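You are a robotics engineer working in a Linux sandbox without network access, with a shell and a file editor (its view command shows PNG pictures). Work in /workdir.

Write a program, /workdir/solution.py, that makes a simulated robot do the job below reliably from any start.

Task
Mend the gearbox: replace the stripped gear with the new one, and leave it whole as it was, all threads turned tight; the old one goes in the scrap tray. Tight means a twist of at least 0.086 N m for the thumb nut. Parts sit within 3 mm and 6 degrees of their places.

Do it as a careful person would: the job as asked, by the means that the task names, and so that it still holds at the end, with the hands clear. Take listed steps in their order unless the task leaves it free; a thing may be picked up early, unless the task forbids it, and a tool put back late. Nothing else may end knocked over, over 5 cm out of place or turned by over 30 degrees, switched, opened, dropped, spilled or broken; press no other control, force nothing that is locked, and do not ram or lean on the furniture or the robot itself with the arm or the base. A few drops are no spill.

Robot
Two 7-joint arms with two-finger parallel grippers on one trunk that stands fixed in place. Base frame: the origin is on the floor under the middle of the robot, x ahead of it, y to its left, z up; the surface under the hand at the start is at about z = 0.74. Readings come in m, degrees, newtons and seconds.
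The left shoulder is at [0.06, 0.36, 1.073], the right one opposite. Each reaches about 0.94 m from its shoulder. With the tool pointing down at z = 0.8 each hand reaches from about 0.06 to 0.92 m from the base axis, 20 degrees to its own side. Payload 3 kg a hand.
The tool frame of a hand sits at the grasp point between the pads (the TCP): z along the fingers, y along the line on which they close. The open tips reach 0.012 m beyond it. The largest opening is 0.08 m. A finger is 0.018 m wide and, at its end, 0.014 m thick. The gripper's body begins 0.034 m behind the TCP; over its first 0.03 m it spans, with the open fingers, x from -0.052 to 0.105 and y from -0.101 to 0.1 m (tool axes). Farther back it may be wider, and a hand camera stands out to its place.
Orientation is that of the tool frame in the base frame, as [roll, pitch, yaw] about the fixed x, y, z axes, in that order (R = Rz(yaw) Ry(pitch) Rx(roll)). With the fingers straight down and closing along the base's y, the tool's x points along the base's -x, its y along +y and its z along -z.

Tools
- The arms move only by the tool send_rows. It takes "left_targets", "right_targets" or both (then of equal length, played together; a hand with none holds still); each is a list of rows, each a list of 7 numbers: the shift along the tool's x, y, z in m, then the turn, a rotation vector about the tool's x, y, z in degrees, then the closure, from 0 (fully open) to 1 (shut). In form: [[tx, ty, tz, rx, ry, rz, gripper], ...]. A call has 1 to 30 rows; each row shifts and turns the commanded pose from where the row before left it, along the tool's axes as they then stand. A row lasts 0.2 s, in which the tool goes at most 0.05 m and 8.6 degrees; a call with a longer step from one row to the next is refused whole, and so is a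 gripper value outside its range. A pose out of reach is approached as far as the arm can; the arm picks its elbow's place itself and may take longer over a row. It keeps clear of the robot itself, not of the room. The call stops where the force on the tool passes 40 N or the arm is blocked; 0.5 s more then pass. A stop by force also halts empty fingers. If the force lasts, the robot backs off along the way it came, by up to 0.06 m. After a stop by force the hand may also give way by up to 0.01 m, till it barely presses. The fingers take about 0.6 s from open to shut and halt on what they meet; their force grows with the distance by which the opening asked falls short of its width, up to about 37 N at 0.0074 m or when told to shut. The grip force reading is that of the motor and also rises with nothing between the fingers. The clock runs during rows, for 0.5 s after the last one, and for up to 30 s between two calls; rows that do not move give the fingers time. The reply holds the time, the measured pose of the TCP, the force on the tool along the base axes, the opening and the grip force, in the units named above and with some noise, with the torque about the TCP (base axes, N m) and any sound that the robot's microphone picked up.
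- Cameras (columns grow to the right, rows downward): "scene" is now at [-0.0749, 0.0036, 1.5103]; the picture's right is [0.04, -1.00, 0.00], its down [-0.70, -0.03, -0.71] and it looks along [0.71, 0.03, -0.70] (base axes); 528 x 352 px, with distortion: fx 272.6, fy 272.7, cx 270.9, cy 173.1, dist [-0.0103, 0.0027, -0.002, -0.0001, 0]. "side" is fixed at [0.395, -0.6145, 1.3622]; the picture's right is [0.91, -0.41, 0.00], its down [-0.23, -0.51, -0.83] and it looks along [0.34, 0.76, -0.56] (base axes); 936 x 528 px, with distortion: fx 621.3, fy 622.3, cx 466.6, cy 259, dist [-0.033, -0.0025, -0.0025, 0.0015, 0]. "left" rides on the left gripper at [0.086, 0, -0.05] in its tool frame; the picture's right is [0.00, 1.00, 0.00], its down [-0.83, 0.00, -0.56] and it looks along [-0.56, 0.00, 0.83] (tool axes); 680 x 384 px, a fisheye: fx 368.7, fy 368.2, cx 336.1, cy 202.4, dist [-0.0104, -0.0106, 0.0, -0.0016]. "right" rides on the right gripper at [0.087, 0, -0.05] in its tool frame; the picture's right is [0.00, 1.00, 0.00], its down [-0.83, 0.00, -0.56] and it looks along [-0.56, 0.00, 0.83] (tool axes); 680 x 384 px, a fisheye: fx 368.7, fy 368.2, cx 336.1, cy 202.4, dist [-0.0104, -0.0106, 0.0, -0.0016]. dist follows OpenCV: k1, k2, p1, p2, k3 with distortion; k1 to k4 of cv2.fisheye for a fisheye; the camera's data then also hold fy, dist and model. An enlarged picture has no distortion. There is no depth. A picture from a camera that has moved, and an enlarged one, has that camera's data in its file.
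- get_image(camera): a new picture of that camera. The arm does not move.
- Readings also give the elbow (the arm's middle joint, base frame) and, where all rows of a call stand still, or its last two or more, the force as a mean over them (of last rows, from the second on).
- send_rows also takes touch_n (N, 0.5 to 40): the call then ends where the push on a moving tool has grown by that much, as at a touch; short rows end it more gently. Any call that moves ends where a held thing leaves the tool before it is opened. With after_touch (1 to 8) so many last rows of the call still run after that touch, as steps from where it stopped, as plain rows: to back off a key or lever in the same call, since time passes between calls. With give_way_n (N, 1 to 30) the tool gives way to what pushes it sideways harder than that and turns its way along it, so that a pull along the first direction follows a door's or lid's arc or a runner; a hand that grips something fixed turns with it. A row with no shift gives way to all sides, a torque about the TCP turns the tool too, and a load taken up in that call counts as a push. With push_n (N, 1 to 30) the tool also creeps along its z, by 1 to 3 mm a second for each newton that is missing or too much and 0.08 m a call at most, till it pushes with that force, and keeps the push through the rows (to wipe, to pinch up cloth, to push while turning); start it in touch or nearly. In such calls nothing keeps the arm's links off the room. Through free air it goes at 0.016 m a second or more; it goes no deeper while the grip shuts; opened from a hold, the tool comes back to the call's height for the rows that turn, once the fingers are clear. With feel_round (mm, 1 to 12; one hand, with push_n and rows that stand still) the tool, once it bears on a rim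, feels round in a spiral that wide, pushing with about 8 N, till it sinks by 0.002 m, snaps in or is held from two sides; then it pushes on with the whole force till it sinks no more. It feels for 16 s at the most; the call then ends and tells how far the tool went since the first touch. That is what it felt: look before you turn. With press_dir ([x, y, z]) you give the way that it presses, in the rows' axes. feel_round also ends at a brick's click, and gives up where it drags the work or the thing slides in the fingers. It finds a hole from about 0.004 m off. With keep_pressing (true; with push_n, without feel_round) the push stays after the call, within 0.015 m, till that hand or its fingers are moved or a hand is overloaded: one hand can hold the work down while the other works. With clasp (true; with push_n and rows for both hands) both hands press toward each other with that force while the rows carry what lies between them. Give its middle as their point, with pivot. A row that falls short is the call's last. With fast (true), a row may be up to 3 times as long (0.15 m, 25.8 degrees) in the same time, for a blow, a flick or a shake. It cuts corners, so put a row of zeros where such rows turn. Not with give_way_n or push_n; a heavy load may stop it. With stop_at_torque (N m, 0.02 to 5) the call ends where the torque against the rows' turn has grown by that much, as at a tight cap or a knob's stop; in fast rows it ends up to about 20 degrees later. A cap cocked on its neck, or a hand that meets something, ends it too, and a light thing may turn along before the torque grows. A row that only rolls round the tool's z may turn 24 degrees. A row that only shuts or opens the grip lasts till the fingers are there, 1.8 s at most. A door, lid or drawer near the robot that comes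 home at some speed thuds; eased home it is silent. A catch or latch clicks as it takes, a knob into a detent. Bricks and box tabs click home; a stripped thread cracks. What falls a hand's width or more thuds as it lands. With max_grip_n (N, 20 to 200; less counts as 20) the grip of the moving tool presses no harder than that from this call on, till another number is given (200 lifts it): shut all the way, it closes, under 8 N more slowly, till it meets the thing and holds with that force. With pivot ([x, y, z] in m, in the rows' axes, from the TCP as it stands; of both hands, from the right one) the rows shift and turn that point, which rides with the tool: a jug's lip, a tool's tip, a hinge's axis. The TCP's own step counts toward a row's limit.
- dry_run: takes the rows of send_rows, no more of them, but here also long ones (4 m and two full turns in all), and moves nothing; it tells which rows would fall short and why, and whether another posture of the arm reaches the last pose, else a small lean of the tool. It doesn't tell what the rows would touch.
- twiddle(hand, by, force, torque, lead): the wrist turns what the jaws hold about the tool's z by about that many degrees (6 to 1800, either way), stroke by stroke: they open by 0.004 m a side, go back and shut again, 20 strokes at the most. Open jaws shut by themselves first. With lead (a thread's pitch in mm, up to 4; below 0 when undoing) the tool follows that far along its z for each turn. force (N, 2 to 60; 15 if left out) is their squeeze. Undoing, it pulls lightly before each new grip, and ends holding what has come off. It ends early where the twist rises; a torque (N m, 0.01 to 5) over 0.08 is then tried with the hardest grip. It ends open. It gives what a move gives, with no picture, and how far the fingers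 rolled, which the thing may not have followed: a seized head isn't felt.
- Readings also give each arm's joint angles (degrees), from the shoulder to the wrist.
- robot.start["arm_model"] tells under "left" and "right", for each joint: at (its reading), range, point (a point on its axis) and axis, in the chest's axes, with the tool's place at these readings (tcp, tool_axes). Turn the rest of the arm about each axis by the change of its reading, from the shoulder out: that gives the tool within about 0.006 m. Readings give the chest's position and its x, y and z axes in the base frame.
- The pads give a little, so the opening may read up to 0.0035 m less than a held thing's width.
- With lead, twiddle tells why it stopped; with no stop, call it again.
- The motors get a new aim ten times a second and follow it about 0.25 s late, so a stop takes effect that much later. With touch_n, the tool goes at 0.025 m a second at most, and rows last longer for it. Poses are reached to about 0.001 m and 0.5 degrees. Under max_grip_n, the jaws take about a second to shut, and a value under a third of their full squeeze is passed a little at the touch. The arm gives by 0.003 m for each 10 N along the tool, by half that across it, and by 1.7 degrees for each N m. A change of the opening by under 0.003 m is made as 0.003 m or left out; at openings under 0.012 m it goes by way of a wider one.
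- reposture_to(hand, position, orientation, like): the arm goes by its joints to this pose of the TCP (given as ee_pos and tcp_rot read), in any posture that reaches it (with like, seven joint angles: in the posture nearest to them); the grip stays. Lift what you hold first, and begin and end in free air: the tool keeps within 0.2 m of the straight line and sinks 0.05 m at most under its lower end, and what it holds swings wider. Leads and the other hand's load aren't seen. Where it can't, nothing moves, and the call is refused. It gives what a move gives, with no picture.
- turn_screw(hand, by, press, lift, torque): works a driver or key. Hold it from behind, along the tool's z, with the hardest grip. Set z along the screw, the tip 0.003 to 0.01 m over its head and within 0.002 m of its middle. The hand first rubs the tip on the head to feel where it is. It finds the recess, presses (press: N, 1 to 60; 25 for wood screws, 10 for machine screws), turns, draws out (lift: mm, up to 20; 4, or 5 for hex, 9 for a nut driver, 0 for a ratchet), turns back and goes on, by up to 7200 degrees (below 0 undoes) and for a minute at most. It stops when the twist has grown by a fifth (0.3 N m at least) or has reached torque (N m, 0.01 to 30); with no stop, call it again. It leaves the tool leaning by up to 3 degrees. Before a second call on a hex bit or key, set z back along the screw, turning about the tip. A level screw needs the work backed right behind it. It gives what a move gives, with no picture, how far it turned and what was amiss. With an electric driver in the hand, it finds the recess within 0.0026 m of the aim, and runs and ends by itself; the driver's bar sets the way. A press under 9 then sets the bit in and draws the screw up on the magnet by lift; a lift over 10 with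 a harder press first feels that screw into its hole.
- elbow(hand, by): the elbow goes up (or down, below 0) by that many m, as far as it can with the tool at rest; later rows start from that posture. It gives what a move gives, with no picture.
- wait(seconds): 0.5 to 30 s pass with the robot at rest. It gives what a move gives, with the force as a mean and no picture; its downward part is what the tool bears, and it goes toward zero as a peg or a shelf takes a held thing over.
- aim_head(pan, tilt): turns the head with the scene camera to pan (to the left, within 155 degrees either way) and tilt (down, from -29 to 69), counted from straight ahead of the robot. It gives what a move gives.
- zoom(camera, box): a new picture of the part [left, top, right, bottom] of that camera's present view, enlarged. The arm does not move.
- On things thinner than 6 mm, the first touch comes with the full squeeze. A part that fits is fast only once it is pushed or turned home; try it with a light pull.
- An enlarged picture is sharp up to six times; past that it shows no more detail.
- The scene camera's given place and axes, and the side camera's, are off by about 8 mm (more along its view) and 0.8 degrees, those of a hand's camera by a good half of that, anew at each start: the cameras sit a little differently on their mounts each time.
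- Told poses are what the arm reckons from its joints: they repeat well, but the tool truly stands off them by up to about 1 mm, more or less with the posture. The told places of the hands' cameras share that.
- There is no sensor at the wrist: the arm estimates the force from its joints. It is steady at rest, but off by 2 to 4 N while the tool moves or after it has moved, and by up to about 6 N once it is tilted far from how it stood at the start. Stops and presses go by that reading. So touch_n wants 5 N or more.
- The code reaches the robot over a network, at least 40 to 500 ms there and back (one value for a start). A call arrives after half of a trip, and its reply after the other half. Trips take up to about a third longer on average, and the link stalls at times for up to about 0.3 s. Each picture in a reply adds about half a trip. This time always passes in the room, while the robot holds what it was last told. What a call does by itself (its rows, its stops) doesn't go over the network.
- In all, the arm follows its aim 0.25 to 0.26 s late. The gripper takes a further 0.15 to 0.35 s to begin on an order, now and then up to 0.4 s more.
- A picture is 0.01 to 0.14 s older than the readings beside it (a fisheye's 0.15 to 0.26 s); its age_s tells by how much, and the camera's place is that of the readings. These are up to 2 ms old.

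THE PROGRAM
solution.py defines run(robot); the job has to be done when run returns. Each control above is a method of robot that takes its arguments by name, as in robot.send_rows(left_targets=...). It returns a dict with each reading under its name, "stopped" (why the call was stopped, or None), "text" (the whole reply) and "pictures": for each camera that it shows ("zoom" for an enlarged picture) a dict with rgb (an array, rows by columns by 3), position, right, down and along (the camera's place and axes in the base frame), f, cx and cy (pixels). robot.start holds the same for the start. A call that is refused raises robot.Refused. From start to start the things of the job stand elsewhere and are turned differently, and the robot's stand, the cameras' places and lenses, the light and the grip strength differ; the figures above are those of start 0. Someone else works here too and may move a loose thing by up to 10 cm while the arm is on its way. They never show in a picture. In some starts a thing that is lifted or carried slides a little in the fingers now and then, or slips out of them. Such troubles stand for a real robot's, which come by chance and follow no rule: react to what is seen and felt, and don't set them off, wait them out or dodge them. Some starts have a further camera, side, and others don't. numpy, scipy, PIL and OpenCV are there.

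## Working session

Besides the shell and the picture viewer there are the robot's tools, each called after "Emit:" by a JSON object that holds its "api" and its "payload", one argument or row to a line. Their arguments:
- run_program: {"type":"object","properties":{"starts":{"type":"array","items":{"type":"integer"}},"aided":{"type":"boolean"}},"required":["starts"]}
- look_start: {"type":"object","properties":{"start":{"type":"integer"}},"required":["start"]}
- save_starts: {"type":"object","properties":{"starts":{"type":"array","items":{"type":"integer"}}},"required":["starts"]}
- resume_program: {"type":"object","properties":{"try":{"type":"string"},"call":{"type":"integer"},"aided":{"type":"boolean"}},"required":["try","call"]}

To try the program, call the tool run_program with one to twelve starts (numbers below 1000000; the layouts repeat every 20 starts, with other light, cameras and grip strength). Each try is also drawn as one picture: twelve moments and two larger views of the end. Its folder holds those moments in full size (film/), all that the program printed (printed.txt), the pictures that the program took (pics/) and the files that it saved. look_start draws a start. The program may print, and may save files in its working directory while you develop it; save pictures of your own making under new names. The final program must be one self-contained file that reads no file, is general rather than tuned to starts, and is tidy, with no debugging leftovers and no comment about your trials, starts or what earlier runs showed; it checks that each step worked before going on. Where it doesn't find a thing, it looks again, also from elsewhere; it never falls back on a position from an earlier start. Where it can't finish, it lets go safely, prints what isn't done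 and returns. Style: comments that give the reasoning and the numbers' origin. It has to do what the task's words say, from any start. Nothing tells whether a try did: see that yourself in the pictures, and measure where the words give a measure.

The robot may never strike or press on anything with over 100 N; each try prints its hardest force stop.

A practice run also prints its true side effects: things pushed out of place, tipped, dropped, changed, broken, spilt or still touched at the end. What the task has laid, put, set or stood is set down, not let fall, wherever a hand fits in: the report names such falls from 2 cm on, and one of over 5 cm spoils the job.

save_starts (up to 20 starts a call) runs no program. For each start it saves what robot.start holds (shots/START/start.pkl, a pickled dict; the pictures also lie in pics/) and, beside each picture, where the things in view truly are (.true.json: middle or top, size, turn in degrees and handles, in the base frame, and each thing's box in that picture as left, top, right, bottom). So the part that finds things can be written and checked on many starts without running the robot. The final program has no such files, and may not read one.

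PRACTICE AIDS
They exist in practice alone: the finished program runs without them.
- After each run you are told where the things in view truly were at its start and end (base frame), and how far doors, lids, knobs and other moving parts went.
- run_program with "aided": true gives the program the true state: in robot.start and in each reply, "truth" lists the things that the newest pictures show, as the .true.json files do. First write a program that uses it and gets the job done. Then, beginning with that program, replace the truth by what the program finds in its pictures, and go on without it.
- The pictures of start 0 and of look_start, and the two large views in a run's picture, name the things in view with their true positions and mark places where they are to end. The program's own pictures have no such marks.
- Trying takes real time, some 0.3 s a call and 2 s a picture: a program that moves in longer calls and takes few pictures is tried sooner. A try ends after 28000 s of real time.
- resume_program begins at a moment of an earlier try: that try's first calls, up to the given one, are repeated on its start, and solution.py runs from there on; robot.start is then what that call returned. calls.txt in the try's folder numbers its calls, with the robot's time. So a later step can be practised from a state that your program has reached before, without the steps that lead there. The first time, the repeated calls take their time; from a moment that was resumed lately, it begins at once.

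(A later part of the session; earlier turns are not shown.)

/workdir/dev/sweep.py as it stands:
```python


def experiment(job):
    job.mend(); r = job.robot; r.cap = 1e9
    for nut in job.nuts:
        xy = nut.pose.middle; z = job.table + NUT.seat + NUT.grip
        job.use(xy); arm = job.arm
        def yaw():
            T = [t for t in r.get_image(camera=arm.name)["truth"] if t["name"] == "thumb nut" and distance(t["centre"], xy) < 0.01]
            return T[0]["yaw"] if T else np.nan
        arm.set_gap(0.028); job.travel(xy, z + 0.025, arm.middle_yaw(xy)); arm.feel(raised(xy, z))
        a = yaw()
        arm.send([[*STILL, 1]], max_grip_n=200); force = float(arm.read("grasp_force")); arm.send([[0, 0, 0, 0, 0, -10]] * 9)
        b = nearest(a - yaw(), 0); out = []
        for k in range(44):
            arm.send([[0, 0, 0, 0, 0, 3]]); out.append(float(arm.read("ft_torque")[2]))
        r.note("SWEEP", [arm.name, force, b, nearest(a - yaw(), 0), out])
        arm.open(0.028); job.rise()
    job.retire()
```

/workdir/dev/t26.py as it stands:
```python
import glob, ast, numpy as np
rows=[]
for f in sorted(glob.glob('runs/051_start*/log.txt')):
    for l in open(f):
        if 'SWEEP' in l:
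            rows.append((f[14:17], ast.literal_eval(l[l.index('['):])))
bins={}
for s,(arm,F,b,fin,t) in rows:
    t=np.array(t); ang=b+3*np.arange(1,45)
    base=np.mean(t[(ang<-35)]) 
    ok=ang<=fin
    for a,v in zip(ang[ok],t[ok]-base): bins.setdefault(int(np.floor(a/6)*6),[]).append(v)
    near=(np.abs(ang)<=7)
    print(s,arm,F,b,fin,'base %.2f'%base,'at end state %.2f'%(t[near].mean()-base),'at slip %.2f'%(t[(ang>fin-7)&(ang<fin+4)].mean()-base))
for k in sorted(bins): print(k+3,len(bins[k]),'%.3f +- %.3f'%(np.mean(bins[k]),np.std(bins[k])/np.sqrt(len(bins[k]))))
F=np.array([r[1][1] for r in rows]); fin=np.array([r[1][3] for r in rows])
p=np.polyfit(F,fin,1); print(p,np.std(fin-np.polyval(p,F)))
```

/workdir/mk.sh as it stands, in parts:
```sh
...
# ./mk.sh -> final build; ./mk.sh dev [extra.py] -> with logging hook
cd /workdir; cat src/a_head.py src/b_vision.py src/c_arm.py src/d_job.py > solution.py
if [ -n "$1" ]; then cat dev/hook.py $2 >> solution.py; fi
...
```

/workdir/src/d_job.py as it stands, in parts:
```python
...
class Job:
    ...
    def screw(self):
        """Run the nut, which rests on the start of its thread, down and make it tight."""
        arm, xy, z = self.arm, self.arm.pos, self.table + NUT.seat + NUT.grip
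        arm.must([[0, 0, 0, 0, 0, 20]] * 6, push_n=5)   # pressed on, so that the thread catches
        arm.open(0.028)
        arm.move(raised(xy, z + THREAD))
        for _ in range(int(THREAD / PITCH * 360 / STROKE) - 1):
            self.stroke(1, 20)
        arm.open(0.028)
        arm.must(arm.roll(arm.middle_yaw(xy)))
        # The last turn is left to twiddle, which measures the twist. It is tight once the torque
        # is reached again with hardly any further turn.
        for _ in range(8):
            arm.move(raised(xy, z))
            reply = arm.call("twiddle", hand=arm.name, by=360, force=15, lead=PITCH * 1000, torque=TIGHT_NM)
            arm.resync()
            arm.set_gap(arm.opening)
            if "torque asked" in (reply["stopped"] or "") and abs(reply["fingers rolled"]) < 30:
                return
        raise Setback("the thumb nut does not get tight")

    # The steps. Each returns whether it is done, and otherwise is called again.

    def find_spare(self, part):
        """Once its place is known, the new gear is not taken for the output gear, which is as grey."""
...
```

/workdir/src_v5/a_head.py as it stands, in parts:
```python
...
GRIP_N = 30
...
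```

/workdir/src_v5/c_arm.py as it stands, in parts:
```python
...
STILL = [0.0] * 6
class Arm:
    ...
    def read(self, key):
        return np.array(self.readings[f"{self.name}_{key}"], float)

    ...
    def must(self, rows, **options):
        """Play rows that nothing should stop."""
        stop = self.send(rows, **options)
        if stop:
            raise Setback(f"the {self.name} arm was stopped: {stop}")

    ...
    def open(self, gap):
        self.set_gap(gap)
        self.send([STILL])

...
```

```bash
cd /workdir && cat src/c_arm.py
```

```text
# Moving


STILL = [0.0] * 6


class Arm:
    """One arm. Rows count from the commanded pose, so that pose is kept track of here."""

    def __init__(self, robot, readings, name):
        self.robot, self.readings, self.name = robot, readings, name
        self.side = 1 if name == "right" else -1
        self.shoulder = np.array([0.06, -0.36 * self.side])
        self.held = None            # the part in the fingers
        self.camera_error = None    # in tool axes, once measured
        self.rest_joints = None
        self.closure = 0.0
        self.resync()

    def read(self, key):
        return np.array(self.readings[f"{self.name}_{key}"], float)

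    @property
    def pos(self):
        return self.read("ee_pos")

    @property
    def axes(self):
        return Rotation.from_euler("xyz", self.read("tcp_rot"), degrees=True).as_matrix()

    @property
    def opening(self):
        return float(self.read("opening"))

    @property
    def wandered(self):
        """Whether the upper arm has rolled far out of its usual posture, as it may by itself.

        Past 90 degrees the shoulder's small error counts the other way, so told places shift.
        """
        return abs(self.read("joint angles")[2]) > 80

    def stretch(self, place):
        return distance(place, self.shoulder)

    def shortfall(self, place):
        """By how much the place is too near or too far for the upright hand."""
        return max(0, NEAR - self.stretch(place), self.stretch(place) - REACH)

    def middle_yaw(self, place):
        """Mid-range of the wrist joint (-209 to 119) over the place; 139 either way is safe."""
        return bearing(place[:2] - self.shoulder) + 45 * self.side

    def strain(self, place, yaw, lean):
        """By how much a pose is beyond the arm, judged at the wrist, which is 0.21 up the hand.

        The wrist's joints let the hand point 35 degrees toward the shoulder and 50 away from it.
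        """
        wrist = place - 0.21 * tool_axes(yaw, lean)[:, 2]
        outward = self.stretch(place) - self.stretch(wrist)
        return (max(0, self.shortfall(wrist) - 0.01) + (abs(yaw - self.middle_yaw(wrist)) > 139)
                + max(0, -outward - 0.12, outward - 0.16))

    def resync(self):
        self.aim, self.aim_axes = self.pos, self.axes

    def aim_angles(self):
        yaw = bearing(self.aim_axes[:, 1]) - 90
        return nearest(yaw, self.middle_yaw(self.aim)), math.degrees(math.asin(self.aim_axes[2, 0]))

    def call(self, tool, **args):
        try:
            reply = getattr(self.robot, tool)(**args)
        except self.robot.Refused as why:
            self.resync()
            raise Setback(f"{tool} was refused: {why}") from why
        self.readings.update(reply)
        return reply

    def send(self, rows, **options):
        """Play rows of shift, turn and, if given, closure. Return why they were stopped, or None."""
        # The robot rounds to 0.1 mm and 0.1 degree. Rounding the running sums keeps that from
        # adding up, which matters for a thread's lead of 0.05 mm a row.
        grain = np.array([0.0001] * 3 + [0.1] * 3)
        steps = np.diff(np.round(np.cumsum([STILL] + [row[:6] for row in rows], 0) / grain), axis=0) * grain
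        for first in range(0, len(rows), 30):
            batch, before = [], self.aim
            for row, step in zip(rows[first:first + 30], steps[first:]):
                self.closure = row[6] if len(row) > 6 else self.closure
                batch.append([*step.round(4).tolist(), float(self.closure)])
                self.aim = self.aim + self.aim_axes @ step[:3]
                self.aim_axes = self.aim_axes @ spun(step[3:])
            reply = self.call("send_rows", **{f"{self.name}_targets": batch}, **options)
            stop = reply["stopped"]
            # The pads' give takes up to 0.0035 off the narrowest width at which a part is held.
            lost = self.held and (self.opening < min(self.held.kind.width, self.held.kind.height) - 0.004
                                  or "left the tool" in (stop or ""))
            if stop and "touch_n" in options and not lost:
                way = self.aim - before     # touches are only sought along straight lines
                self.aim = before + way * ((self.pos - before) @ way) / (way @ way + 1e-12)
            elif stop or "out of reach" in reply["text"]:
                self.resync()
            elif "push_n" in options:
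                self.aim[2] = self.pos[2] - 0.0003 * options["push_n"]  # the arm's give
            if lost:
                part, self.held = self.held, None
                part.pose, part.fallen = Pose(self.pos, part.pose.axes), True
                raise Setback(f"the {part.name} has slipped out of the fingers")
            if stop:
                return stop
        return None

    def must(self, rows, **options):
        """Play rows that nothing should stop."""
        stop = self.send(rows, **options)
        if stop:
            raise Setback(f"the {self.name} arm was stopped: {stop}")

    def path(self, places, step, yaw=None, lean=None):
        """Rows along straight legs through the places; the first leg also takes the turn."""
        yaw0, lean0 = self.aim_angles()
        yaw, lean = yaw0 if yaw is None else yaw, lean0 if lean is None else lean
        rest = Rotation.from_matrix(tool_axes(yaw0, lean0).T @ self.aim_axes).as_rotvec(degrees=True)
        turn = math.hypot(yaw - yaw0, lean - lean0) + np.linalg.norm(rest)
        rows, here, axes = [], self.aim, self.aim_axes
        for place in places:
            shift = np.asarray(place, float) - here
            count = max(1, math.ceil(np.linalg.norm(shift) / step), math.ceil(turn / 8.3))
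            for share in np.arange(1, count + 1) / count:
                left = 1 - share if turn else 0.0
                after = tool_axes(yaw + left * (yaw0 - yaw), lean + left * (lean0 - lean)) @ spun(left * rest)
                rows.append([*axes.T @ shift / count,
                             *Rotation.from_matrix(axes.T @ after).as_rotvec(degrees=True)])
                axes = after
            here, turn = here + shift, 0.0
        return rows

    def move(self, *places, yaw=None, lean=None):
        """Go through free air, more slowly with a part in the fingers."""
        self.must(self.path(places, 0.025 if self.held else 0.04, yaw, lean))
        if np.linalg.norm(self.pos - self.aim) > 0.003:
            self.resync()

    def rest(self):
        """Go aside, always in the same posture: left to itself the elbow wanders into the view."""
        self.move([0.3, -0.65 * self.side, 1.08], yaw=0, lean=0)
        joints = self.read("joint angles")
        if self.rest_joints is None:
            self.rest_joints = joints
        elif np.abs(joints - self.rest_joints).max() > 10:
            self.call("reposture_to", hand=self.name, position=self.pos.tolist(),
                      orientation=self.read("tcp_rot").tolist(), like=self.rest_joints.tolist())
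            self.resync()

    def feel(self, place, force=6, expected=None):
        """Feel the way straight to the place. Return whether something is in the way.

        The force is only estimated, so a stop counts as a touch at the height at which one is
        expected, or when the hand gets no further at the next go. A stop takes 0.25 s, so the
        hand goes more slowly toward what it knows it will meet.
        """
        for _ in range(8):
            before = self.pos
            if not self.send(self.path([place], 0.0025 if expected else 0.004), touch_n=force):
                return False
            if math.dist(before, self.pos) < 0.0008 or (expected and abs(self.pos[2] - expected) < 0.0015):
                break
        return True

    def roll(self, yaw):
        """Rows that turn the upright hand on the spot; such rows may take 24 degrees each."""
        turn = self.aim_angles()[0] - yaw
        count = math.ceil(abs(turn) / 23.8)
        return [[0, 0, 0, 0, 0, turn / count] for _ in range(count)]

    def set_gap(self, gap):
        """Have the fingers take this opening with the next rows."""
        self.held, self.closure = None, float(np.clip(1 - gap / 0.08, 0, 1))

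    def open(self, gap):
        self.set_gap(gap)
        self.send([STILL])

    def take(self, part, least, most):
        """Shut the fingers. Return whether, by their opening, they have the part."""
        self.send([[*STILL, 1]], max_grip_n=GRIP_N)
        if least < self.opening < most:
            self.held = part
        return self.held is part

    def lift(self, way, force):
        """Pull lightly. Return whether what is gripped comes along; if not, it is not forced."""
        before = self.pos
        stop = self.send(self.path([self.aim + 0.006 * way], 0.003), touch_n=force)
        return not stop and (self.pos - before) @ way > 0.003

    def view(self, target, half):
        """An enlarged picture of what lies within about `half` of the target."""
        camera = self.robot.start["pictures"][self.name]
        # The camera sits at (0.087, 0, -0.05) in the tool frame and is a fisheye: an angle off
        # its axis is a distance from the picture's centre.
        offset = self.axes.T @ (target - self.pos) - [0.087, 0, -0.05]
        *aside, ahead = np.array([[0, 1, 0], [-0.83, 0, -0.56], [-0.56, 0, 0.83]]) @ offset
        centre = [camera["cx"], camera["cy"]] + (camera["f"] * math.atan2(math.hypot(*aside), ahead)
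                                                 * unit(bearing(aside)))
        size = np.array(camera["rgb"].shape[1::-1])
        radius = int(min(camera["f"] * half / np.linalg.norm(offset), size.min() // 2))
        column, row = (int(value) for value in np.clip(centre, radius, size - radius))
        reply = self.call("zoom", camera=self.name,
                          box=[column - radius, row - radius, column + radius, row + radius])
        return Closeup(reply["pictures"]["zoom"], self.axes, self.camera_error)


def hand_outline(gap):
    """Points on the hand, in tool axes: fingers, body, the box and the camera on it, and wrist."""
    points = [(x, side * (gap / 2 + y), z) for x in (-0.009, 0, 0.009) for side in (-1, 1)
              for y, z in ((0, TIP), (0.007, TIP), (0.014, TIP), (0.014, -0.006), (0.026, -0.022))]
    points += [(x, y, z) for y in np.linspace(-0.1, 0.1, 21)
               for x, z in ((-0.019, -0.034), (0, -0.034), (0.019, -0.034), (-0.03, -0.09), (0.03, -0.09))]
    points += [(x, y, z) for y in (-0.016, -0.005, 0.005, 0.016)
               for x, z in ((-0.03, -0.046), (-0.041, -0.046), (-0.052, -0.046), (-0.052, -0.081))]
    points += [(x, y, z) for y in (-0.012, -0.004, 0.004, 0.012)
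               for x, z in ((0.109, -0.069), (0.102, -0.06), (0.095, -0.05), (0.084, -0.056),
                            (0.073, -0.062), (0.06, -0.078), (0.045, -0.085))]
    return np.vstack([points, ring(0.055, [0, 0, -0.14], 12)[0], ring(0.06, [0, 0, -0.2], 12)[0]])


def hand_depth(lean):
    """How far the hand's lowest point is under the TCP: a fingertip, the box or the camera."""
    sin, cos = math.sin(math.radians(lean)), math.cos(math.radians(lean))
    return max(z * cos - x * sin for x, z in ((-0.009, TIP), (0.009, TIP), (-0.052, -0.046), (0.095, -0.05)))


@dataclass
class Grip:
    """A way to hold a part that lies at a pose."""
    kind: Kind
    pose: Pose
    place: np.ndarray       # of the TCP
    yaw: float
    lean: float
    width: float            # of the part, between the fingers
    play: float = 0.021     # by how much the fingers are wider open than that
    slanted: bool = False   # the hand comes and goes along its fingers rather than vertically

    @property
    def way_out(self):
        return -tool_axes(self.yaw, self.lean)[:, 2] if self.slanted else UP

    @property
    def plain(self):
        """Whether hand and part are upright and in line, as they have to be to put it on."""
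        return self.pose.upright and not self.lean and distance(self.place, self.pose.middle) < 0.003

    def held(self, yaw, lean):
        """The part's pose, counted from the TCP, when the hand has these angles."""
        turn = tool_axes(yaw, lean) @ tool_axes(self.yaw, self.lean).T
        return Pose(turn @ (self.pose.middle - self.place), turn @ self.pose.axes)

    def height(self, lean):
        """The TCP over the floor when the part touches it."""
        held = self.held(self.yaw, lean)
        return self.kind.depth(held.axes) - held.middle[2]

    def release(self):
        """The lean at which to let the part go, and a cost for its fall and the tilt that stays.

        Beyond 53 degrees the hand meets the floor before a small part does. A part that is upside
        down cannot be turned up at one go, and is first stood on its side or end.
        """
        def cost(lean):
            tilt, balance = round(self.held(self.yaw, lean).tilt), self.kind.balance
            rest = self.kind.settled(min(tilt + 8, 180))    # 8 degrees to spare
            fall = abs(balance[tilt] - balance[rest]) + max(0, hand_depth(lean) - self.height(lean))
            return fall + rest / 2000

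        lean = min((self.lean, *range(-28, 66, 3)), key=cost)
        return lean, cost(lean)

    def sweep(self):
        """Points that the hand passes through on its way to the part."""
        steps = [back * self.way_out + up * UP for back, up in
                 ((0, 0), (0.015, 0), (0.03, 0), (0.05, 0), (0.05, 0.025), (0.05, 0.05), (0.05, 0.08))]
        hand = hand_outline(self.width + self.play) @ tool_axes(self.yaw, self.lean).T
        return self.place + hand + np.array(steps)[:, None]
```

```bash
cd /workdir && cat dev/hook.py | head -120; grep -n "twiddle" runs/051_start400/log.txt | cut -c1-400
```

```text
# ---- development hook (not in the final program)
import pickle, time, traceback, os
from PIL import Image
class Spy:
    def __init__(s, robot):
        s.r=robot; s.start=robot.start; s.Refused=robot.Refused; s.log=open('log.txt','w'); s.n=0; s.truth=robot.start.get('truth',[]); s.pics=[]; s.t=0; s.cap=1700
    def note(s,*a): print(*a,file=s.log,flush=True)
    def __getattr__(s,name):
        f=getattr(s.r,name)
        def g(**k):
            try: o=f(**k)
            except s.Refused as e: s.note('REFUSED',name,e,k); raise
            if s.t>s.cap: raise TimeoutError('cap')
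            s.n+=1; s.t=o.get('time_s',s.t)
            if 'truth' in o: s.truth=o['truth']
            if name=='zoom': s.pics.append((s.n,k['camera'],o['pictures']['zoom'])); s.pics=s.pics[-4:]; s.note('  #%d zoom'%s.n,k['camera'],k['box'])
            h=k.get('hand') or ('left' if 'left_targets' in k else 'right' if 'right_targets' in k else None)
            if h:
                extra=[l for l in o['text'].split('\n') if not l.startswith(('left_','right_','time_s','chest','head pan','stopped in row','right joints','left joints','stops so far'))]
                s.note('  #%d'%s.n,name[:4],h[0],len(k.get(h+'_targets',[])),{a:b for a,b in k.items() if 'targets' not in a and a!='hand'} or '','t',o.get('time_s'),o.get(h+'_ee_pos'),o.get(h+'_tcp_rot'),'F',o.get(h+'_contact_force'),'op',o.get(h+'_opening'),'J',[round(x) for x in o.get(h+'_joint angles',[])],'STOP '+o['stopped'] if o['stopped'] else '',' / '.join(extra))
            return o
        return g
def _fmt(p): return p and p.middle is not None and '%s h%.0f t%.0f s%.2f'%((p.middle*1000).round(1).tolist(),p.heading,p.tilt,p.score)
_NAMES={'cover':'gearbox cover','spacer':'brass spacer'}
def _wrap(name):
    f=getattr(Job,name)
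    def g(s,*a,**k):
        r=s.robot; part=next((x for x in a if isinstance(x,Part)),None)
        if name in('take_off','scrap','put_on'): r.note('STEP',name,part.name,'t',r.t,'call',r.n)
        t0=time.process_time()
        try: o=f(s,*a,**k)
        except Setback as e:
            if name in('take_off','scrap','put_on','free_hand'): r.note('EVENT setback in',name,e)
            raise
        if name=='inspect':
            T=[t for t in r.truth if t['name']==_NAMES.get(part.name,part.name) and 'centre' in t]; T.sort(key=lambda t:distance(t['centre'],part.pose.middle if o else a[1]))
            r.note('SEEN' if o else 'EVENT unseen',part.name,s.arm.name,'at',(a[1][:2]*1000).round(),round(a[2],3),_fmt(part.pose) if o else '','cpu %.1f'%(time.process_time()-t0),T and 'TRUE %s y%.0f tilt %s'%(T[0]['centre'],T[0]['yaw'],T[0]['tilt']) or '')
        if name=='look':
            s.k=getattr(s,'k',0)+1; tag='k%03d'%s.k
            for i,v in enumerate(o): Image.fromarray(v.rgb.astype(np.uint8)).save('%s_%d.png'%(tag,i))
            pickle.dump({'pics':[{q:w for q,w in p[2].items() if q!='rgb'} for p in r.pics[-2:]],'eyes':[v.eye for v in o],'axes':[v.hand_axes for v in o],'target':a[0],'half':a[1],'truth':r.truth,'table':s.table},open(tag+'.pkl','wb')); r.note('  LOOK',tag)
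        if name=='choose_grip': g=o[0]; r.note('GRIP',part.name,g and 'yaw %.0f lean %s at %s play %s slant %s release %s'%(g.yaw,g.lean,(g.place*1000).round(),g.play,int(g.slanted),g.release()[0]),'room %.1f cpu %.1f'%(o[1]*1000,time.process_time()-t0))
        if name=='drag': r.note('DRAG',s.arm.pos)
        if name=='set_down' and not s.grip.plain: r.note('DOWN',s.arm.pos,s.grip.release())
        if name=='feel_top': r.note('FELT',part.name,round(o*1000,1))
        if name=='find_gearbox': r.note('BOX',_fmt(s.box),'table',s.table,'head',s.head_error.round(3),'tray',s.tray,'leaflet',_fmt(s.leaflet),[x.camera_error.round(4) for x in s.arms])
        return o
    setattr(Job,name,g)
for _n in('take_off','scrap','put_on','free_hand','inspect','look','choose_grip','feel_top','find_gearbox','drag','set_down'): _wrap(_n)
def experiment(job): job.mend()
def run(robot):
    spy=Spy(robot); job=Job(spy); job.robot=spy
    try: experiment(job)
    except Exception as e:
        spy.note(traceback.format_exc()); print('CRASH',repr(e)[:200])
```

```bash
cd /workdir && python - <<'E'
p='src/d_job.py'; s=open(p).read()
old='''            if "torque asked" in (reply["stopped"] or "") and abs(reply["fingers rolled"]) < 30:
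                return
'''
new='''            if "torque asked" in (reply["stopped"] or "") and abs(reply["fingers rolled"]) < 30:
                # A last nip, as the wrist's estimate may be 0.1 too high. Each degree adds about
                # 0.008, and this grip slips at about 0.25, which spares the thread.
                arm.must([[*STILL, 1]] + [[0, 0, 0, 0, 0, 6]] * 2, max_grip_n=GRIP_N)
                arm.open(0.028)
                return
'''
assert old in s
open(p,'w').write(s.replace(old,new))
E
./mk.sh dev && python dev/smoke.py 2>&1 | tail -3; ./mk.sh dev dev/sweep.py
```

```text
SEEN stripped gear left at [ 629. -105.] 0.744 [629.2, -104.7, 758.0] h-90 t0 s0.90 cpu 0.3 
The gearbox is mended.
419 log lines
```

Emit:
{"api": "run_program", "payload": {
  "starts": [426,427,428,432,433,434,435,436,421,423,429,438],
  "aided": true
}}

```text
start 426: the program ran to its end; ended at 949 s after 439 calls; force stops 0; side effects: none; picture: runs/052_start426/film.png
truly, at the start (base frame, m): new gear middle [0.672, 0.094, 0.754], turned 15.0 degrees; gearbox cover middle [0.592, 0.004, 0.829], turned -90.0 degrees; thumb nut middle [0.592, 0.057, 0.852], turned -90.0 degrees; thumb nut middle [0.592, -0.049, 0.852], turned -90.0 degrees; scrap tray top [0.646, -0.195, 0.744], turned 64.0 degrees; scrap tray middle [0.646, -0.195, 0.751], turned -116.0 degrees; inner ring middle [0.58, -0.306, 0.753], turned -90.0 degrees; rear rim half middle [0.58, -0.399, 0.773], turned -90.0 degrees; crawler tyre middle [0.71, -0.351, 0.76], turned -90.0 degrees; gearbox leaflet middle [0.901, 0.043, 0.873], turned -87.0 degrees
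truly, at the end (base frame, m): new gear middle [0.592, 0.013, 0.819], turned 24.0 degrees; gearbox cover middle [0.592, 0.004, 0.829], turned -89.0 degrees; thumb nut middle [0.592, 0.057, 0.852], turned -64.0 degrees; thumb nut middle [0.592, -0.049, 0.852], turned -25.0 degrees; stripped gear middle [0.646, -0.193, 0.758], turned -90.0 degrees; scrap tray top [0.646, -0.195, 0.744], turned 64.0 degrees; spot lamp middle [0.492, 0.59, 0.765], turned -90.0 degrees; spot lamp middle [0.492, 0.54, 0.765], turned -90.0 degrees; spot lamp middle [0.492, 0.49, 0.765], turned -90.0 degrees; model jerry can middle [0.559, 0.63, 0.772], turned -90.0 degrees; model jerry can middle [0.559, 0.562, 0.772], turned -90.0 degrees; model jerry can middle [0.559, 0.494, 0.772], turned -90.0 degrees
Setback: the fingers did not get the output gear free.
The gearbox is mended.

start 427: the program ran to its end; ended at 924 s after 417 calls; force stops 0; side effects: none; picture: runs/052_start427/film.png
truly, at the start (base frame, m): new gear middle [0.395, 0.009, 0.754], turned -170.0 degrees; gearbox cover middle [0.592, -0.046, 0.829], turned -90.0 degrees; thumb nut middle [0.592, 0.007, 0.852], turned -90.0 degrees; thumb nut middle [0.592, -0.099, 0.852], turned -90.0 degrees; scrap tray top [0.635, -0.208, 0.744], turned -88.0 degrees; inner ring middle [0.58, -0.356, 0.753], turned -90.0 degrees; scrap tray middle [0.635, -0.208, 0.751], turned 92.0 degrees; rear rim half middle [0.58, -0.449, 0.773], turned -90.0 degrees; crawler tyre middle [0.71, -0.401, 0.76], turned -90.0 degrees; front rim half middle [0.71, -0.541, 0.75], turned -90.0 degrees; gearbox leaflet middle [0.891, -0.085, 0.873], turned -84.0 degrees
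truly, at the end (base frame, m): new gear middle [0.592, -0.037, 0.819], turned 174.0 degrees; gearbox cover middle [0.593, -0.046, 0.829], turned -90.0 degrees; thumb nut middle [0.592, 0.007, 0.852], turned -7.0 degrees; thumb nut middle [0.592, -0.099, 0.852], turned -10.0 degrees; stripped gear middle [0.636, -0.206, 0.758], turned -90.0 degrees; scrap tray top [0.635, -0.208, 0.744], turned -88.0 degrees; spot lamp middle [0.492, 0.54, 0.765], turned -90.0 degrees; spot lamp middle [0.492, 0.49, 0.765], turned -90.0 degrees; model jerry can middle [0.559, 0.58, 0.772], turned -90.0 degrees; spot lamp middle [0.492, 0.44, 0.765], turned -90.0 degrees; model jerry can middle [0.559, 0.512, 0.772], turned -90.0 degrees
The gearbox is mended.

start 428: the program ran to its end; ended at 1068 s after 443 calls; force stops 0; side effects: none; picture: runs/052_start428/film.png
truly, at the start (base frame, m): new gear middle [0.492, -0.124, 0.754], turned -140.0 degrees; gearbox cover middle [0.592, -0.096, 0.829], turned -90.0 degrees; thumb nut middle [0.592, -0.043, 0.852], turned -90.0 degrees; thumb nut middle [0.592, -0.149, 0.852], turned -90.0 degrees; scrap tray top [0.524, -0.27, 0.744], turned 90.0 degrees; inner ring middle [0.58, -0.406, 0.753], turned -90.0 degrees; rear rim half middle [0.58, -0.499, 0.773], turned -90.0 degrees; scrap tray middle [0.524, -0.27, 0.751], turned -90.0 degrees; crawler tyre middle [0.71, -0.451, 0.76], turned -90.0 degrees; front rim half middle [0.71, -0.591, 0.75], turned -90.0 degrees; spot lamp middle [0.492, 0.39, 0.765], turned -90.0 degrees; model jerry can middle [0.559, 0.394, 0.772], turned -90.0 degrees; bead ring middle [0.704, -0.691, 0.744], turned -90.0 degrees
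truly, at the end (base frame, m): new gear middle [0.592, -0.086, 0.819], turned -94.0 degrees; gearbox cover middle [0.592, -0.095, 0.829], turned -90.0 degrees; thumb nut middle [0.592, -0.043, 0.852], turned -14.0 degrees; thumb nut middle [0.592, -0.149, 0.852], turned -32.0 degrees; stripped gear middle [0.523, -0.268, 0.758], turned -90.0 degrees; scrap tray top [0.524, -0.27, 0.744], turned 90.0 degrees; spot lamp middle [0.492, 0.49, 0.765], turned -90.0 degrees; model jerry can middle [0.559, 0.53, 0.772], turned -90.0 degrees; spot lamp middle [0.492, 0.44, 0.765], turned -90.0 degrees; model jerry can middle [0.559, 0.462, 0.772], turned -90.0 degrees; spot lamp middle [0.492, 0.39, 0.765], turned -90.0 degrees
Setback: the fingers did not get the thumb nut free.
The gearbox is mended.

start 432: the program ran to its end; ended at 1081 s after 417 calls; force stops 0; side effects: none; picture: runs/052_start432/film.png
truly, at the start (base frame, m): new gear middle [0.466, -0.108, 0.754], turned 53.0 degrees; gearbox cover middle [0.642, -0.046, 0.829], turned -90.0 degrees; thumb nut middle [0.642, 0.007, 0.852], turned -90.0 degrees; thumb nut middle [0.642, -0.099, 0.852], turned -90.0 degrees; scrap tray top [0.698, -0.22, 0.744], turned 110.0 degrees; inner ring middle [0.63, -0.356, 0.753], turned -90.0 degrees; rear rim half middle [0.63, -0.449, 0.773], turned -90.0 degrees; scrap tray middle [0.698, -0.22, 0.751], turned -70.0 degrees; crawler tyre middle [0.76, -0.401, 0.76], turned -90.0 degrees; model jerry can middle [0.609, 0.444, 0.772], turned -90.0 degrees; spot lamp middle [0.542, 0.44, 0.765], turned -90.0 degrees; front rim half middle [0.76, -0.541, 0.75], turned -90.0 degrees; cooler lid middle [0.687, 0.465, 0.755], turned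 -90.0 degrees; spot lamp middle [0.542, 0.49, 0.765], turned -90.0 degrees; model jerry can middle [0.609, 0.512, 0.772], turned -90.0 degrees; model fire extinguisher middle [0.769, 0.475, 0.772], turned -90.0 degrees
truly, at the end (base frame, m): new gear middle [0.642, -0.037, 0.819], turned 52.0 degrees; gearbox cover middle [0.642, -0.045, 0.829], turned -90.0 degrees; thumb nut middle [0.642, 0.007, 0.852], turned -15.0 degrees; thumb nut middle [0.642, -0.099, 0.852], turned -23.0 degrees; stripped gear middle [0.697, -0.218, 0.758], turned -90.0 degrees; scrap tray top [0.698, -0.22, 0.744], turned 110.0 degrees; spot lamp middle [0.542, 0.54, 0.765], turned -90.0 degrees; spot lamp middle [0.542, 0.49, 0.765], turned -90.0 degrees; model jerry can middle [0.609, 0.58, 0.772], turned -90.0 degrees; spot lamp middle [0.542, 0.44, 0.765], turned -90.0 degrees
The gearbox is mended.

start 433: the program ran to its end; ended at 1004 s after 433 calls; force stops 0; side effects: none; picture: runs/052_start433/film.png
truly, at the start (base frame, m): new gear middle [0.743, -0.018, 0.754], turned 64.0 degrees; gearbox cover middle [0.642, 0.004, 0.829], turned -90.0 degrees; thumb nut middle [0.642, 0.057, 0.852], turned -90.0 degrees; thumb nut middle [0.642, -0.049, 0.852], turned -90.0 degrees; scrap tray top [0.514, -0.092, 0.744], turned 91.0 degrees; scrap tray middle [0.514, -0.092, 0.751], turned -89.0 degrees; inner ring middle [0.63, -0.306, 0.753], turned -90.0 degrees; rear rim half middle [0.63, -0.399, 0.773], turned -90.0 degrees; crawler tyre middle [0.76, -0.351, 0.76], turned -90.0 degrees; spot lamp middle [0.542, 0.49, 0.765], turned -90.0 degrees
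truly, at the end (base frame, m): new gear middle [0.642, 0.013, 0.819], turned 6.0 degrees; gearbox cover middle [0.643, 0.005, 0.829], turned -90.0 degrees; thumb nut middle [0.642, 0.057, 0.852], turned -21.0 degrees; thumb nut middle [0.642, -0.049, 0.852], turned -27.0 degrees; stripped gear middle [0.514, -0.09, 0.758], turned -90.0 degrees; scrap tray top [0.514, -0.092, 0.744], turned 91.0 degrees; spot lamp middle [0.542, 0.59, 0.765], turned -90.0 degrees; spot lamp middle [0.542, 0.54, 0.765], turned -90.0 degrees; spot lamp middle [0.542, 0.49, 0.765], turned -90.0 degrees; model jerry can middle [0.609, 0.63, 0.772], turned -90.0 degrees; model jerry can middle [0.609, 0.562, 0.772], turned -90.0 degrees
The gearbox is mended.

start 434: the program ran to its end; ended at 1092 s after 418 calls; force stops 0; side effects: none; picture: runs/052_start434/film.png
truly, at the start (base frame, m): new gear middle [0.515, 0.241, 0.754], turned 101.0 degrees; gearbox cover middle [0.592, 0.054, 0.829], turned -90.0 degrees; thumb nut middle [0.592, 0.107, 0.852], turned -90.0 degrees; thumb nut middle [0.592, 0.001, 0.852], turned -90.0 degrees; scrap tray top [0.571, -0.108, 0.744], turned -132.0 degrees; inner ring middle [0.58, -0.256, 0.753], turned -90.0 degrees; scrap tray middle [0.571, -0.108, 0.751], turned 48.0 degrees; crawler tyre middle [0.71, -0.301, 0.76], turned -90.0 degrees; spot lamp middle [0.492, 0.54, 0.765], turned -90.0 degrees; model jerry can middle [0.559, 0.544, 0.772], turned -90.0 degrees; rear rim half middle [0.58, -0.349, 0.773], turned -90.0 degrees; spot lamp middle [0.492, 0.59, 0.765], turned -90.0 degrees; cooler lid middle [0.637, 0.565, 0.755], turned -90.0 degrees; model jerry can middle [0.559, 0.612, 0.772], turned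 -90.0 degrees; gearbox leaflet middle [0.849, 0.137, 0.873], turned -71.0 degrees
truly, at the end (base frame, m): new gear middle [0.592, 0.063, 0.819], turned 87.0 degrees; gearbox cover middle [0.593, 0.054, 0.829], turned -90.0 degrees; thumb nut middle [0.592, 0.107, 0.852], turned -93.0 degrees; thumb nut middle [0.592, 0.001, 0.852], turned -64.0 degrees; stripped gear middle [0.57, -0.11, 0.758], turned -90.0 degrees; scrap tray top [0.571, -0.108, 0.744], turned -132.0 degrees; spot lamp middle [0.492, 0.64, 0.765], turned -90.0 degrees; spot lamp middle [0.492, 0.59, 0.765], turned -90.0 degrees; spot lamp middle [0.492, 0.54, 0.765], turned -90.0 degrees; model jerry can middle [0.559, 0.68, 0.772], turned -90.0 degrees; model jerry can middle [0.559, 0.612, 0.772], turned -90.0 degrees; model jerry can middle [0.559, 0.544, 0.772], turned -90.0 degrees
The gearbox is mended.

start 435: the program ran to its end; ended at 1090 s after 434 calls; force stops 0; side effects: none; picture: runs/052_start435/film.png
truly, at the start (base frame, m): new gear middle [0.609, 0.263, 0.754], turned 108.0 degrees; gearbox cover middle [0.642, 0.054, 0.829], turned -90.0 degrees; thumb nut middle [0.642, 0.107, 0.852], turned -90.0 degrees; thumb nut middle [0.642, 0.001, 0.852], turned -90.0 degrees; scrap tray top [0.671, -0.135, 0.744], turned 106.0 degrees; inner ring middle [0.63, -0.256, 0.753], turned -90.0 degrees; scrap tray middle [0.671, -0.135, 0.751], turned -74.0 degrees; spot lamp middle [0.542, 0.54, 0.765], turned -90.0 degrees; rear rim half middle [0.63, -0.349, 0.773], turned -90.0 degrees; model jerry can middle [0.609, 0.544, 0.772], turned -90.0 degrees; crawler tyre middle [0.76, -0.301, 0.76], turned -90.0 degrees; spot lamp middle [0.542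, 0.59, 0.765], turned -90.0 degrees; gearbox leaflet middle [0.892, -0.001, 0.873], turned -83.0 degrees; model jerry can middle [0.609, 0.612, 0.772], turned -90.0 degrees; cooler lid middle [0.687, 0.565, 0.755], turned -90.0 degrees; spot lamp middle [0.542, 0.64, 0.765], turned -90.0 degrees
truly, at the end (base frame, m): new gear middle [0.642, 0.063, 0.819], turned 89.0 degrees; gearbox cover middle [0.642, 0.054, 0.829], turned -90.0 degrees; thumb nut middle [0.642, 0.107, 0.852], turned -55.0 degrees; thumb nut middle [0.642, 0.001, 0.852], turned -53.0 degrees; stripped gear middle [0.67, -0.132, 0.758], turned -90.0 degrees; scrap tray top [0.671, -0.135, 0.744], turned 106.0 degrees; spot lamp middle [0.542, 0.64, 0.765], turned -90.0 degrees; spot lamp middle [0.542, 0.59, 0.765], turned -90.0 degrees; spot lamp middle [0.542, 0.54, 0.765], turned -90.0 degrees; model jerry can middle [0.609, 0.68, 0.772], turned -90.0 degrees; model jerry can middle [0.609, 0.612, 0.772], turned -90.0 degrees
The gearbox is mended.

start 436: the program ran to its end; ended at 926 s after 449 calls; force stops 0; side effects: none; picture: runs/052_start436/film.png
truly, at the start (base frame, m): new gear middle [0.474, 0.151, 0.754], turned 137.0 degrees; gearbox cover middle [0.592, 0.054, 0.829], turned -90.0 degrees; thumb nut middle [0.592, 0.107, 0.852], turned -90.0 degrees; thumb nut middle [0.592, 0.001, 0.852], turned -90.0 degrees; scrap tray top [0.546, -0.122, 0.744], turned 89.0 degrees; scrap tray middle [0.546, -0.122, 0.751], turned -91.0 degrees; inner ring middle [0.58, -0.256, 0.753], turned -90.0 degrees; rear rim half middle [0.58, -0.349, 0.773], turned -90.0 degrees; crawler tyre middle [0.71, -0.301, 0.76], turned -90.0 degrees; spot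 lamp middle [0.492, 0.54, 0.765], turned -90.0 degrees; model jerry can middle [0.559, 0.544, 0.772], turned -90.0 degrees; gearbox leaflet middle [0.833, 0.151, 0.873], turned -71.0 degrees; front rim half middle [0.71, -0.441, 0.75], turned -90.0 degrees
truly, at the end (base frame, m): new gear middle [0.592, 0.063, 0.819], turned 133.0 degrees; gearbox cover middle [0.592, 0.054, 0.829], turned -89.0 degrees; thumb nut middle [0.592, 0.107, 0.852], turned -52.0 degrees; thumb nut middle [0.592, 0.001, 0.852], turned -44.0 degrees; stripped gear middle [0.548, -0.124, 0.758], turned -90.0 degrees; scrap tray top [0.546, -0.122, 0.744], turned 89.0 degrees; spot lamp middle [0.492, 0.64, 0.765], turned -90.0 degrees; spot lamp middle [0.492, 0.59, 0.765], turned -90.0 degrees; spot lamp middle [0.492, 0.54, 0.765], turned -90.0 degrees; model jerry can middle [0.559, 0.68, 0.772], turned -90.0 degrees; model jerry can middle [0.559, 0.612, 0.772], turned -90.0 degrees; model jerry can middle [0.559, 0.544, 0.772], turned -90.0 degrees
The gearbox is mended.

start 421: the program ran to its end; ended at 969 s after 443 calls; force stops 0; side effects: none; picture: runs/052_start421/film.png
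truly, at the start (base frame, m): new gear middle [0.526, 0.13, 0.754], turned 110.0 degrees; gearbox cover middle [0.592, -0.096, 0.829], turned -90.0 degrees; thumb nut middle [0.592, -0.043, 0.852], turned -90.0 degrees; thumb nut middle [0.592, -0.149, 0.852], turned -90.0 degrees; scrap tray top [0.627, -0.258, 0.744], turned 92.0 degrees; inner ring middle [0.58, -0.406, 0.753], turned -90.0 degrees; scrap tray middle [0.627, -0.258, 0.751], turned -88.0 degrees; crawler tyre middle [0.71, -0.451, 0.76], turned -90.0 degrees; model jerry can middle [0.559, 0.394, 0.772], turned -90.0 degrees; rear rim half middle [0.58, -0.499, 0.773], turned -90.0 degrees; spot lamp middle [0.492, 0.39, 0.765], turned -90.0 degrees; cooler lid middle [0.637, 0.415, 0.755], turned -90.0 degrees; model fire extinguisher middle [0.719, 0.425, 0.772], turned -90.0 degrees; model jerry can middle [0.559, 0.462, 0.772], turned -90.0 degrees; spot lamp middle [0.492, 0.44, 0.765], turned -90.0 degrees; gearbox leaflet middle [0.871, -0.157, 0.873], turned -96.0 degrees
truly, at the end (base frame, m): new gear middle [0.592, -0.086, 0.819], turned 93.0 degrees; gearbox cover middle [0.592, -0.096, 0.829], turned -90.0 degrees; thumb nut middle [0.592, -0.043, 0.852], turned 6.0 degrees; thumb nut middle [0.592, -0.149, 0.852], turned -11.0 degrees; stripped gear middle [0.628, -0.258, 0.758], turned -90.0 degrees; scrap tray top [0.627, -0.258, 0.744], turned 92.0 degrees; spot lamp middle [0.492, 0.49, 0.765], turned -90.0 degrees; model jerry can middle [0.559, 0.53, 0.772], turned -90.0 degrees; spot lamp middle [0.492, 0.44, 0.765], turned -90.0 degrees; model jerry can middle [0.559, 0.462, 0.772], turned -90.0 degrees; spot lamp middle [0.492, 0.39, 0.765], turned -90.0 degrees
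Setback: the fingers did not get the thumb nut free.
The gearbox is mended.

start 423: the program ran to its end; ended at 943 s after 433 calls; force stops 0; side effects: none; picture: runs/052_start423/film.png
truly, at the start (base frame, m): new gear middle [0.465, 0.129, 0.754], turned 35.0 degrees; gearbox cover middle [0.592, 0.004, 0.829], turned -90.0 degrees; thumb nut middle [0.592, 0.057, 0.852], turned -90.0 degrees; thumb nut middle [0.592, -0.049, 0.852], turned -90.0 degrees; scrap tray top [0.592, -0.185, 0.744], turned 17.0 degrees; inner ring middle [0.58, -0.306, 0.753], turned -90.0 degrees; scrap tray middle [0.592, -0.185, 0.751], turned -163.0 degrees; crawler tyre middle [0.71, -0.351, 0.76], turned -90.0 degrees; rear rim half middle [0.58, -0.399, 0.773], turned -90.0 degrees; spot lamp middle [0.492, 0.49, 0.765], turned -90.0 degrees; model jerry can middle [0.559, 0.494, 0.772], turned -90.0 degrees; front rim half middle [0.71, -0.491, 0.75], turned -90.0 degrees
truly, at the end (base frame, m): new gear middle [0.592, 0.013, 0.819], turned 34.0 degrees; gearbox cover middle [0.592, 0.003, 0.829], turned -90.0 degrees; thumb nut middle [0.592, 0.057, 0.852], turned -54.0 degrees; thumb nut middle [0.592, -0.049, 0.852], turned 54.0 degrees; stripped gear middle [0.592, -0.187, 0.758], turned -90.0 degrees; scrap tray top [0.592, -0.185, 0.744], turned 17.0 degrees; spot lamp middle [0.492, 0.59, 0.765], turned -90.0 degrees; spot lamp middle [0.492, 0.54, 0.765], turned -90.0 degrees; spot lamp middle [0.492, 0.49, 0.765], turned -90.0 degrees; model jerry can middle [0.559, 0.63, 0.772], turned -90.0 degrees; model jerry can middle [0.559, 0.562, 0.772], turned -90.0 degrees; model jerry can middle [0.559, 0.494, 0.772], turned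 -90.0 degrees
Setback: the thumb nut has slipped out of the fingers.
Setback: the output gear has slipped out of the fingers.
The gearbox is mended.

start 429: the program ran to its end; ended at 915 s after 420 calls; force stops 0; side effects: none; picture: runs/052_start429/film.png
truly, at the start (base frame, m): new gear middle [0.587, 0.106, 0.754], turned 62.0 degrees; gearbox cover middle [0.742, 0.104, 0.829], turned -90.0 degrees; thumb nut middle [0.742, 0.157, 0.852], turned -90.0 degrees; thumb nut middle [0.742, 0.051, 0.852], turned -90.0 degrees; scrap tray top [0.688, -0.076, 0.744], turned 99.0 degrees; inner ring middle [0.73, -0.206, 0.753], turned -90.0 degrees; scrap tray middle [0.688, -0.076, 0.751], turned -81.0 degrees; spot lamp middle [0.642, 0.59, 0.765], turned -90.0 degrees
truly, at the end (base frame, m): new gear middle [0.742, 0.113, 0.819], turned 58.0 degrees; gearbox cover middle [0.742, 0.103, 0.829], turned -90.0 degrees; thumb nut middle [0.742, 0.157, 0.852], turned -59.0 degrees; thumb nut middle [0.742, 0.051, 0.852], turned -50.0 degrees; stripped gear middle [0.687, -0.077, 0.758], turned -90.0 degrees; scrap tray top [0.688, -0.076, 0.744], turned 99.0 degrees
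The gearbox is mended.

start 438: the program ran to its end; ended at 1074 s after 427 calls; force stops 0; side effects: none; picture: runs/052_start438/film.png
truly, at the start (base frame, m): new gear middle [0.702, 0.193, 0.754], turned 137.0 degrees; gearbox cover middle [0.742, 0.004, 0.829], turned -90.0 degrees; thumb nut middle [0.742, 0.057, 0.852], turned -90.0 degrees; thumb nut middle [0.742, -0.049, 0.852], turned -90.0 degrees; scrap tray top [0.629, -0.136, 0.744], turned 96.0 degrees; scrap tray middle [0.629, -0.136, 0.751], turned -84.0 degrees; inner ring middle [0.73, -0.306, 0.753], turned -90.0 degrees
truly, at the end (base frame, m): new gear middle [0.742, 0.013, 0.819], turned 122.0 degrees; gearbox cover middle [0.743, 0.005, 0.829], turned -90.0 degrees; thumb nut middle [0.742, 0.057, 0.852], turned -55.0 degrees; thumb nut middle [0.742, -0.049, 0.852], turned -12.0 degrees; stripped gear middle [0.629, -0.138, 0.758], turned -90.0 degrees; scrap tray top [0.629, -0.136, 0.744], turned 96.0 degrees
The gearbox is mended.
```

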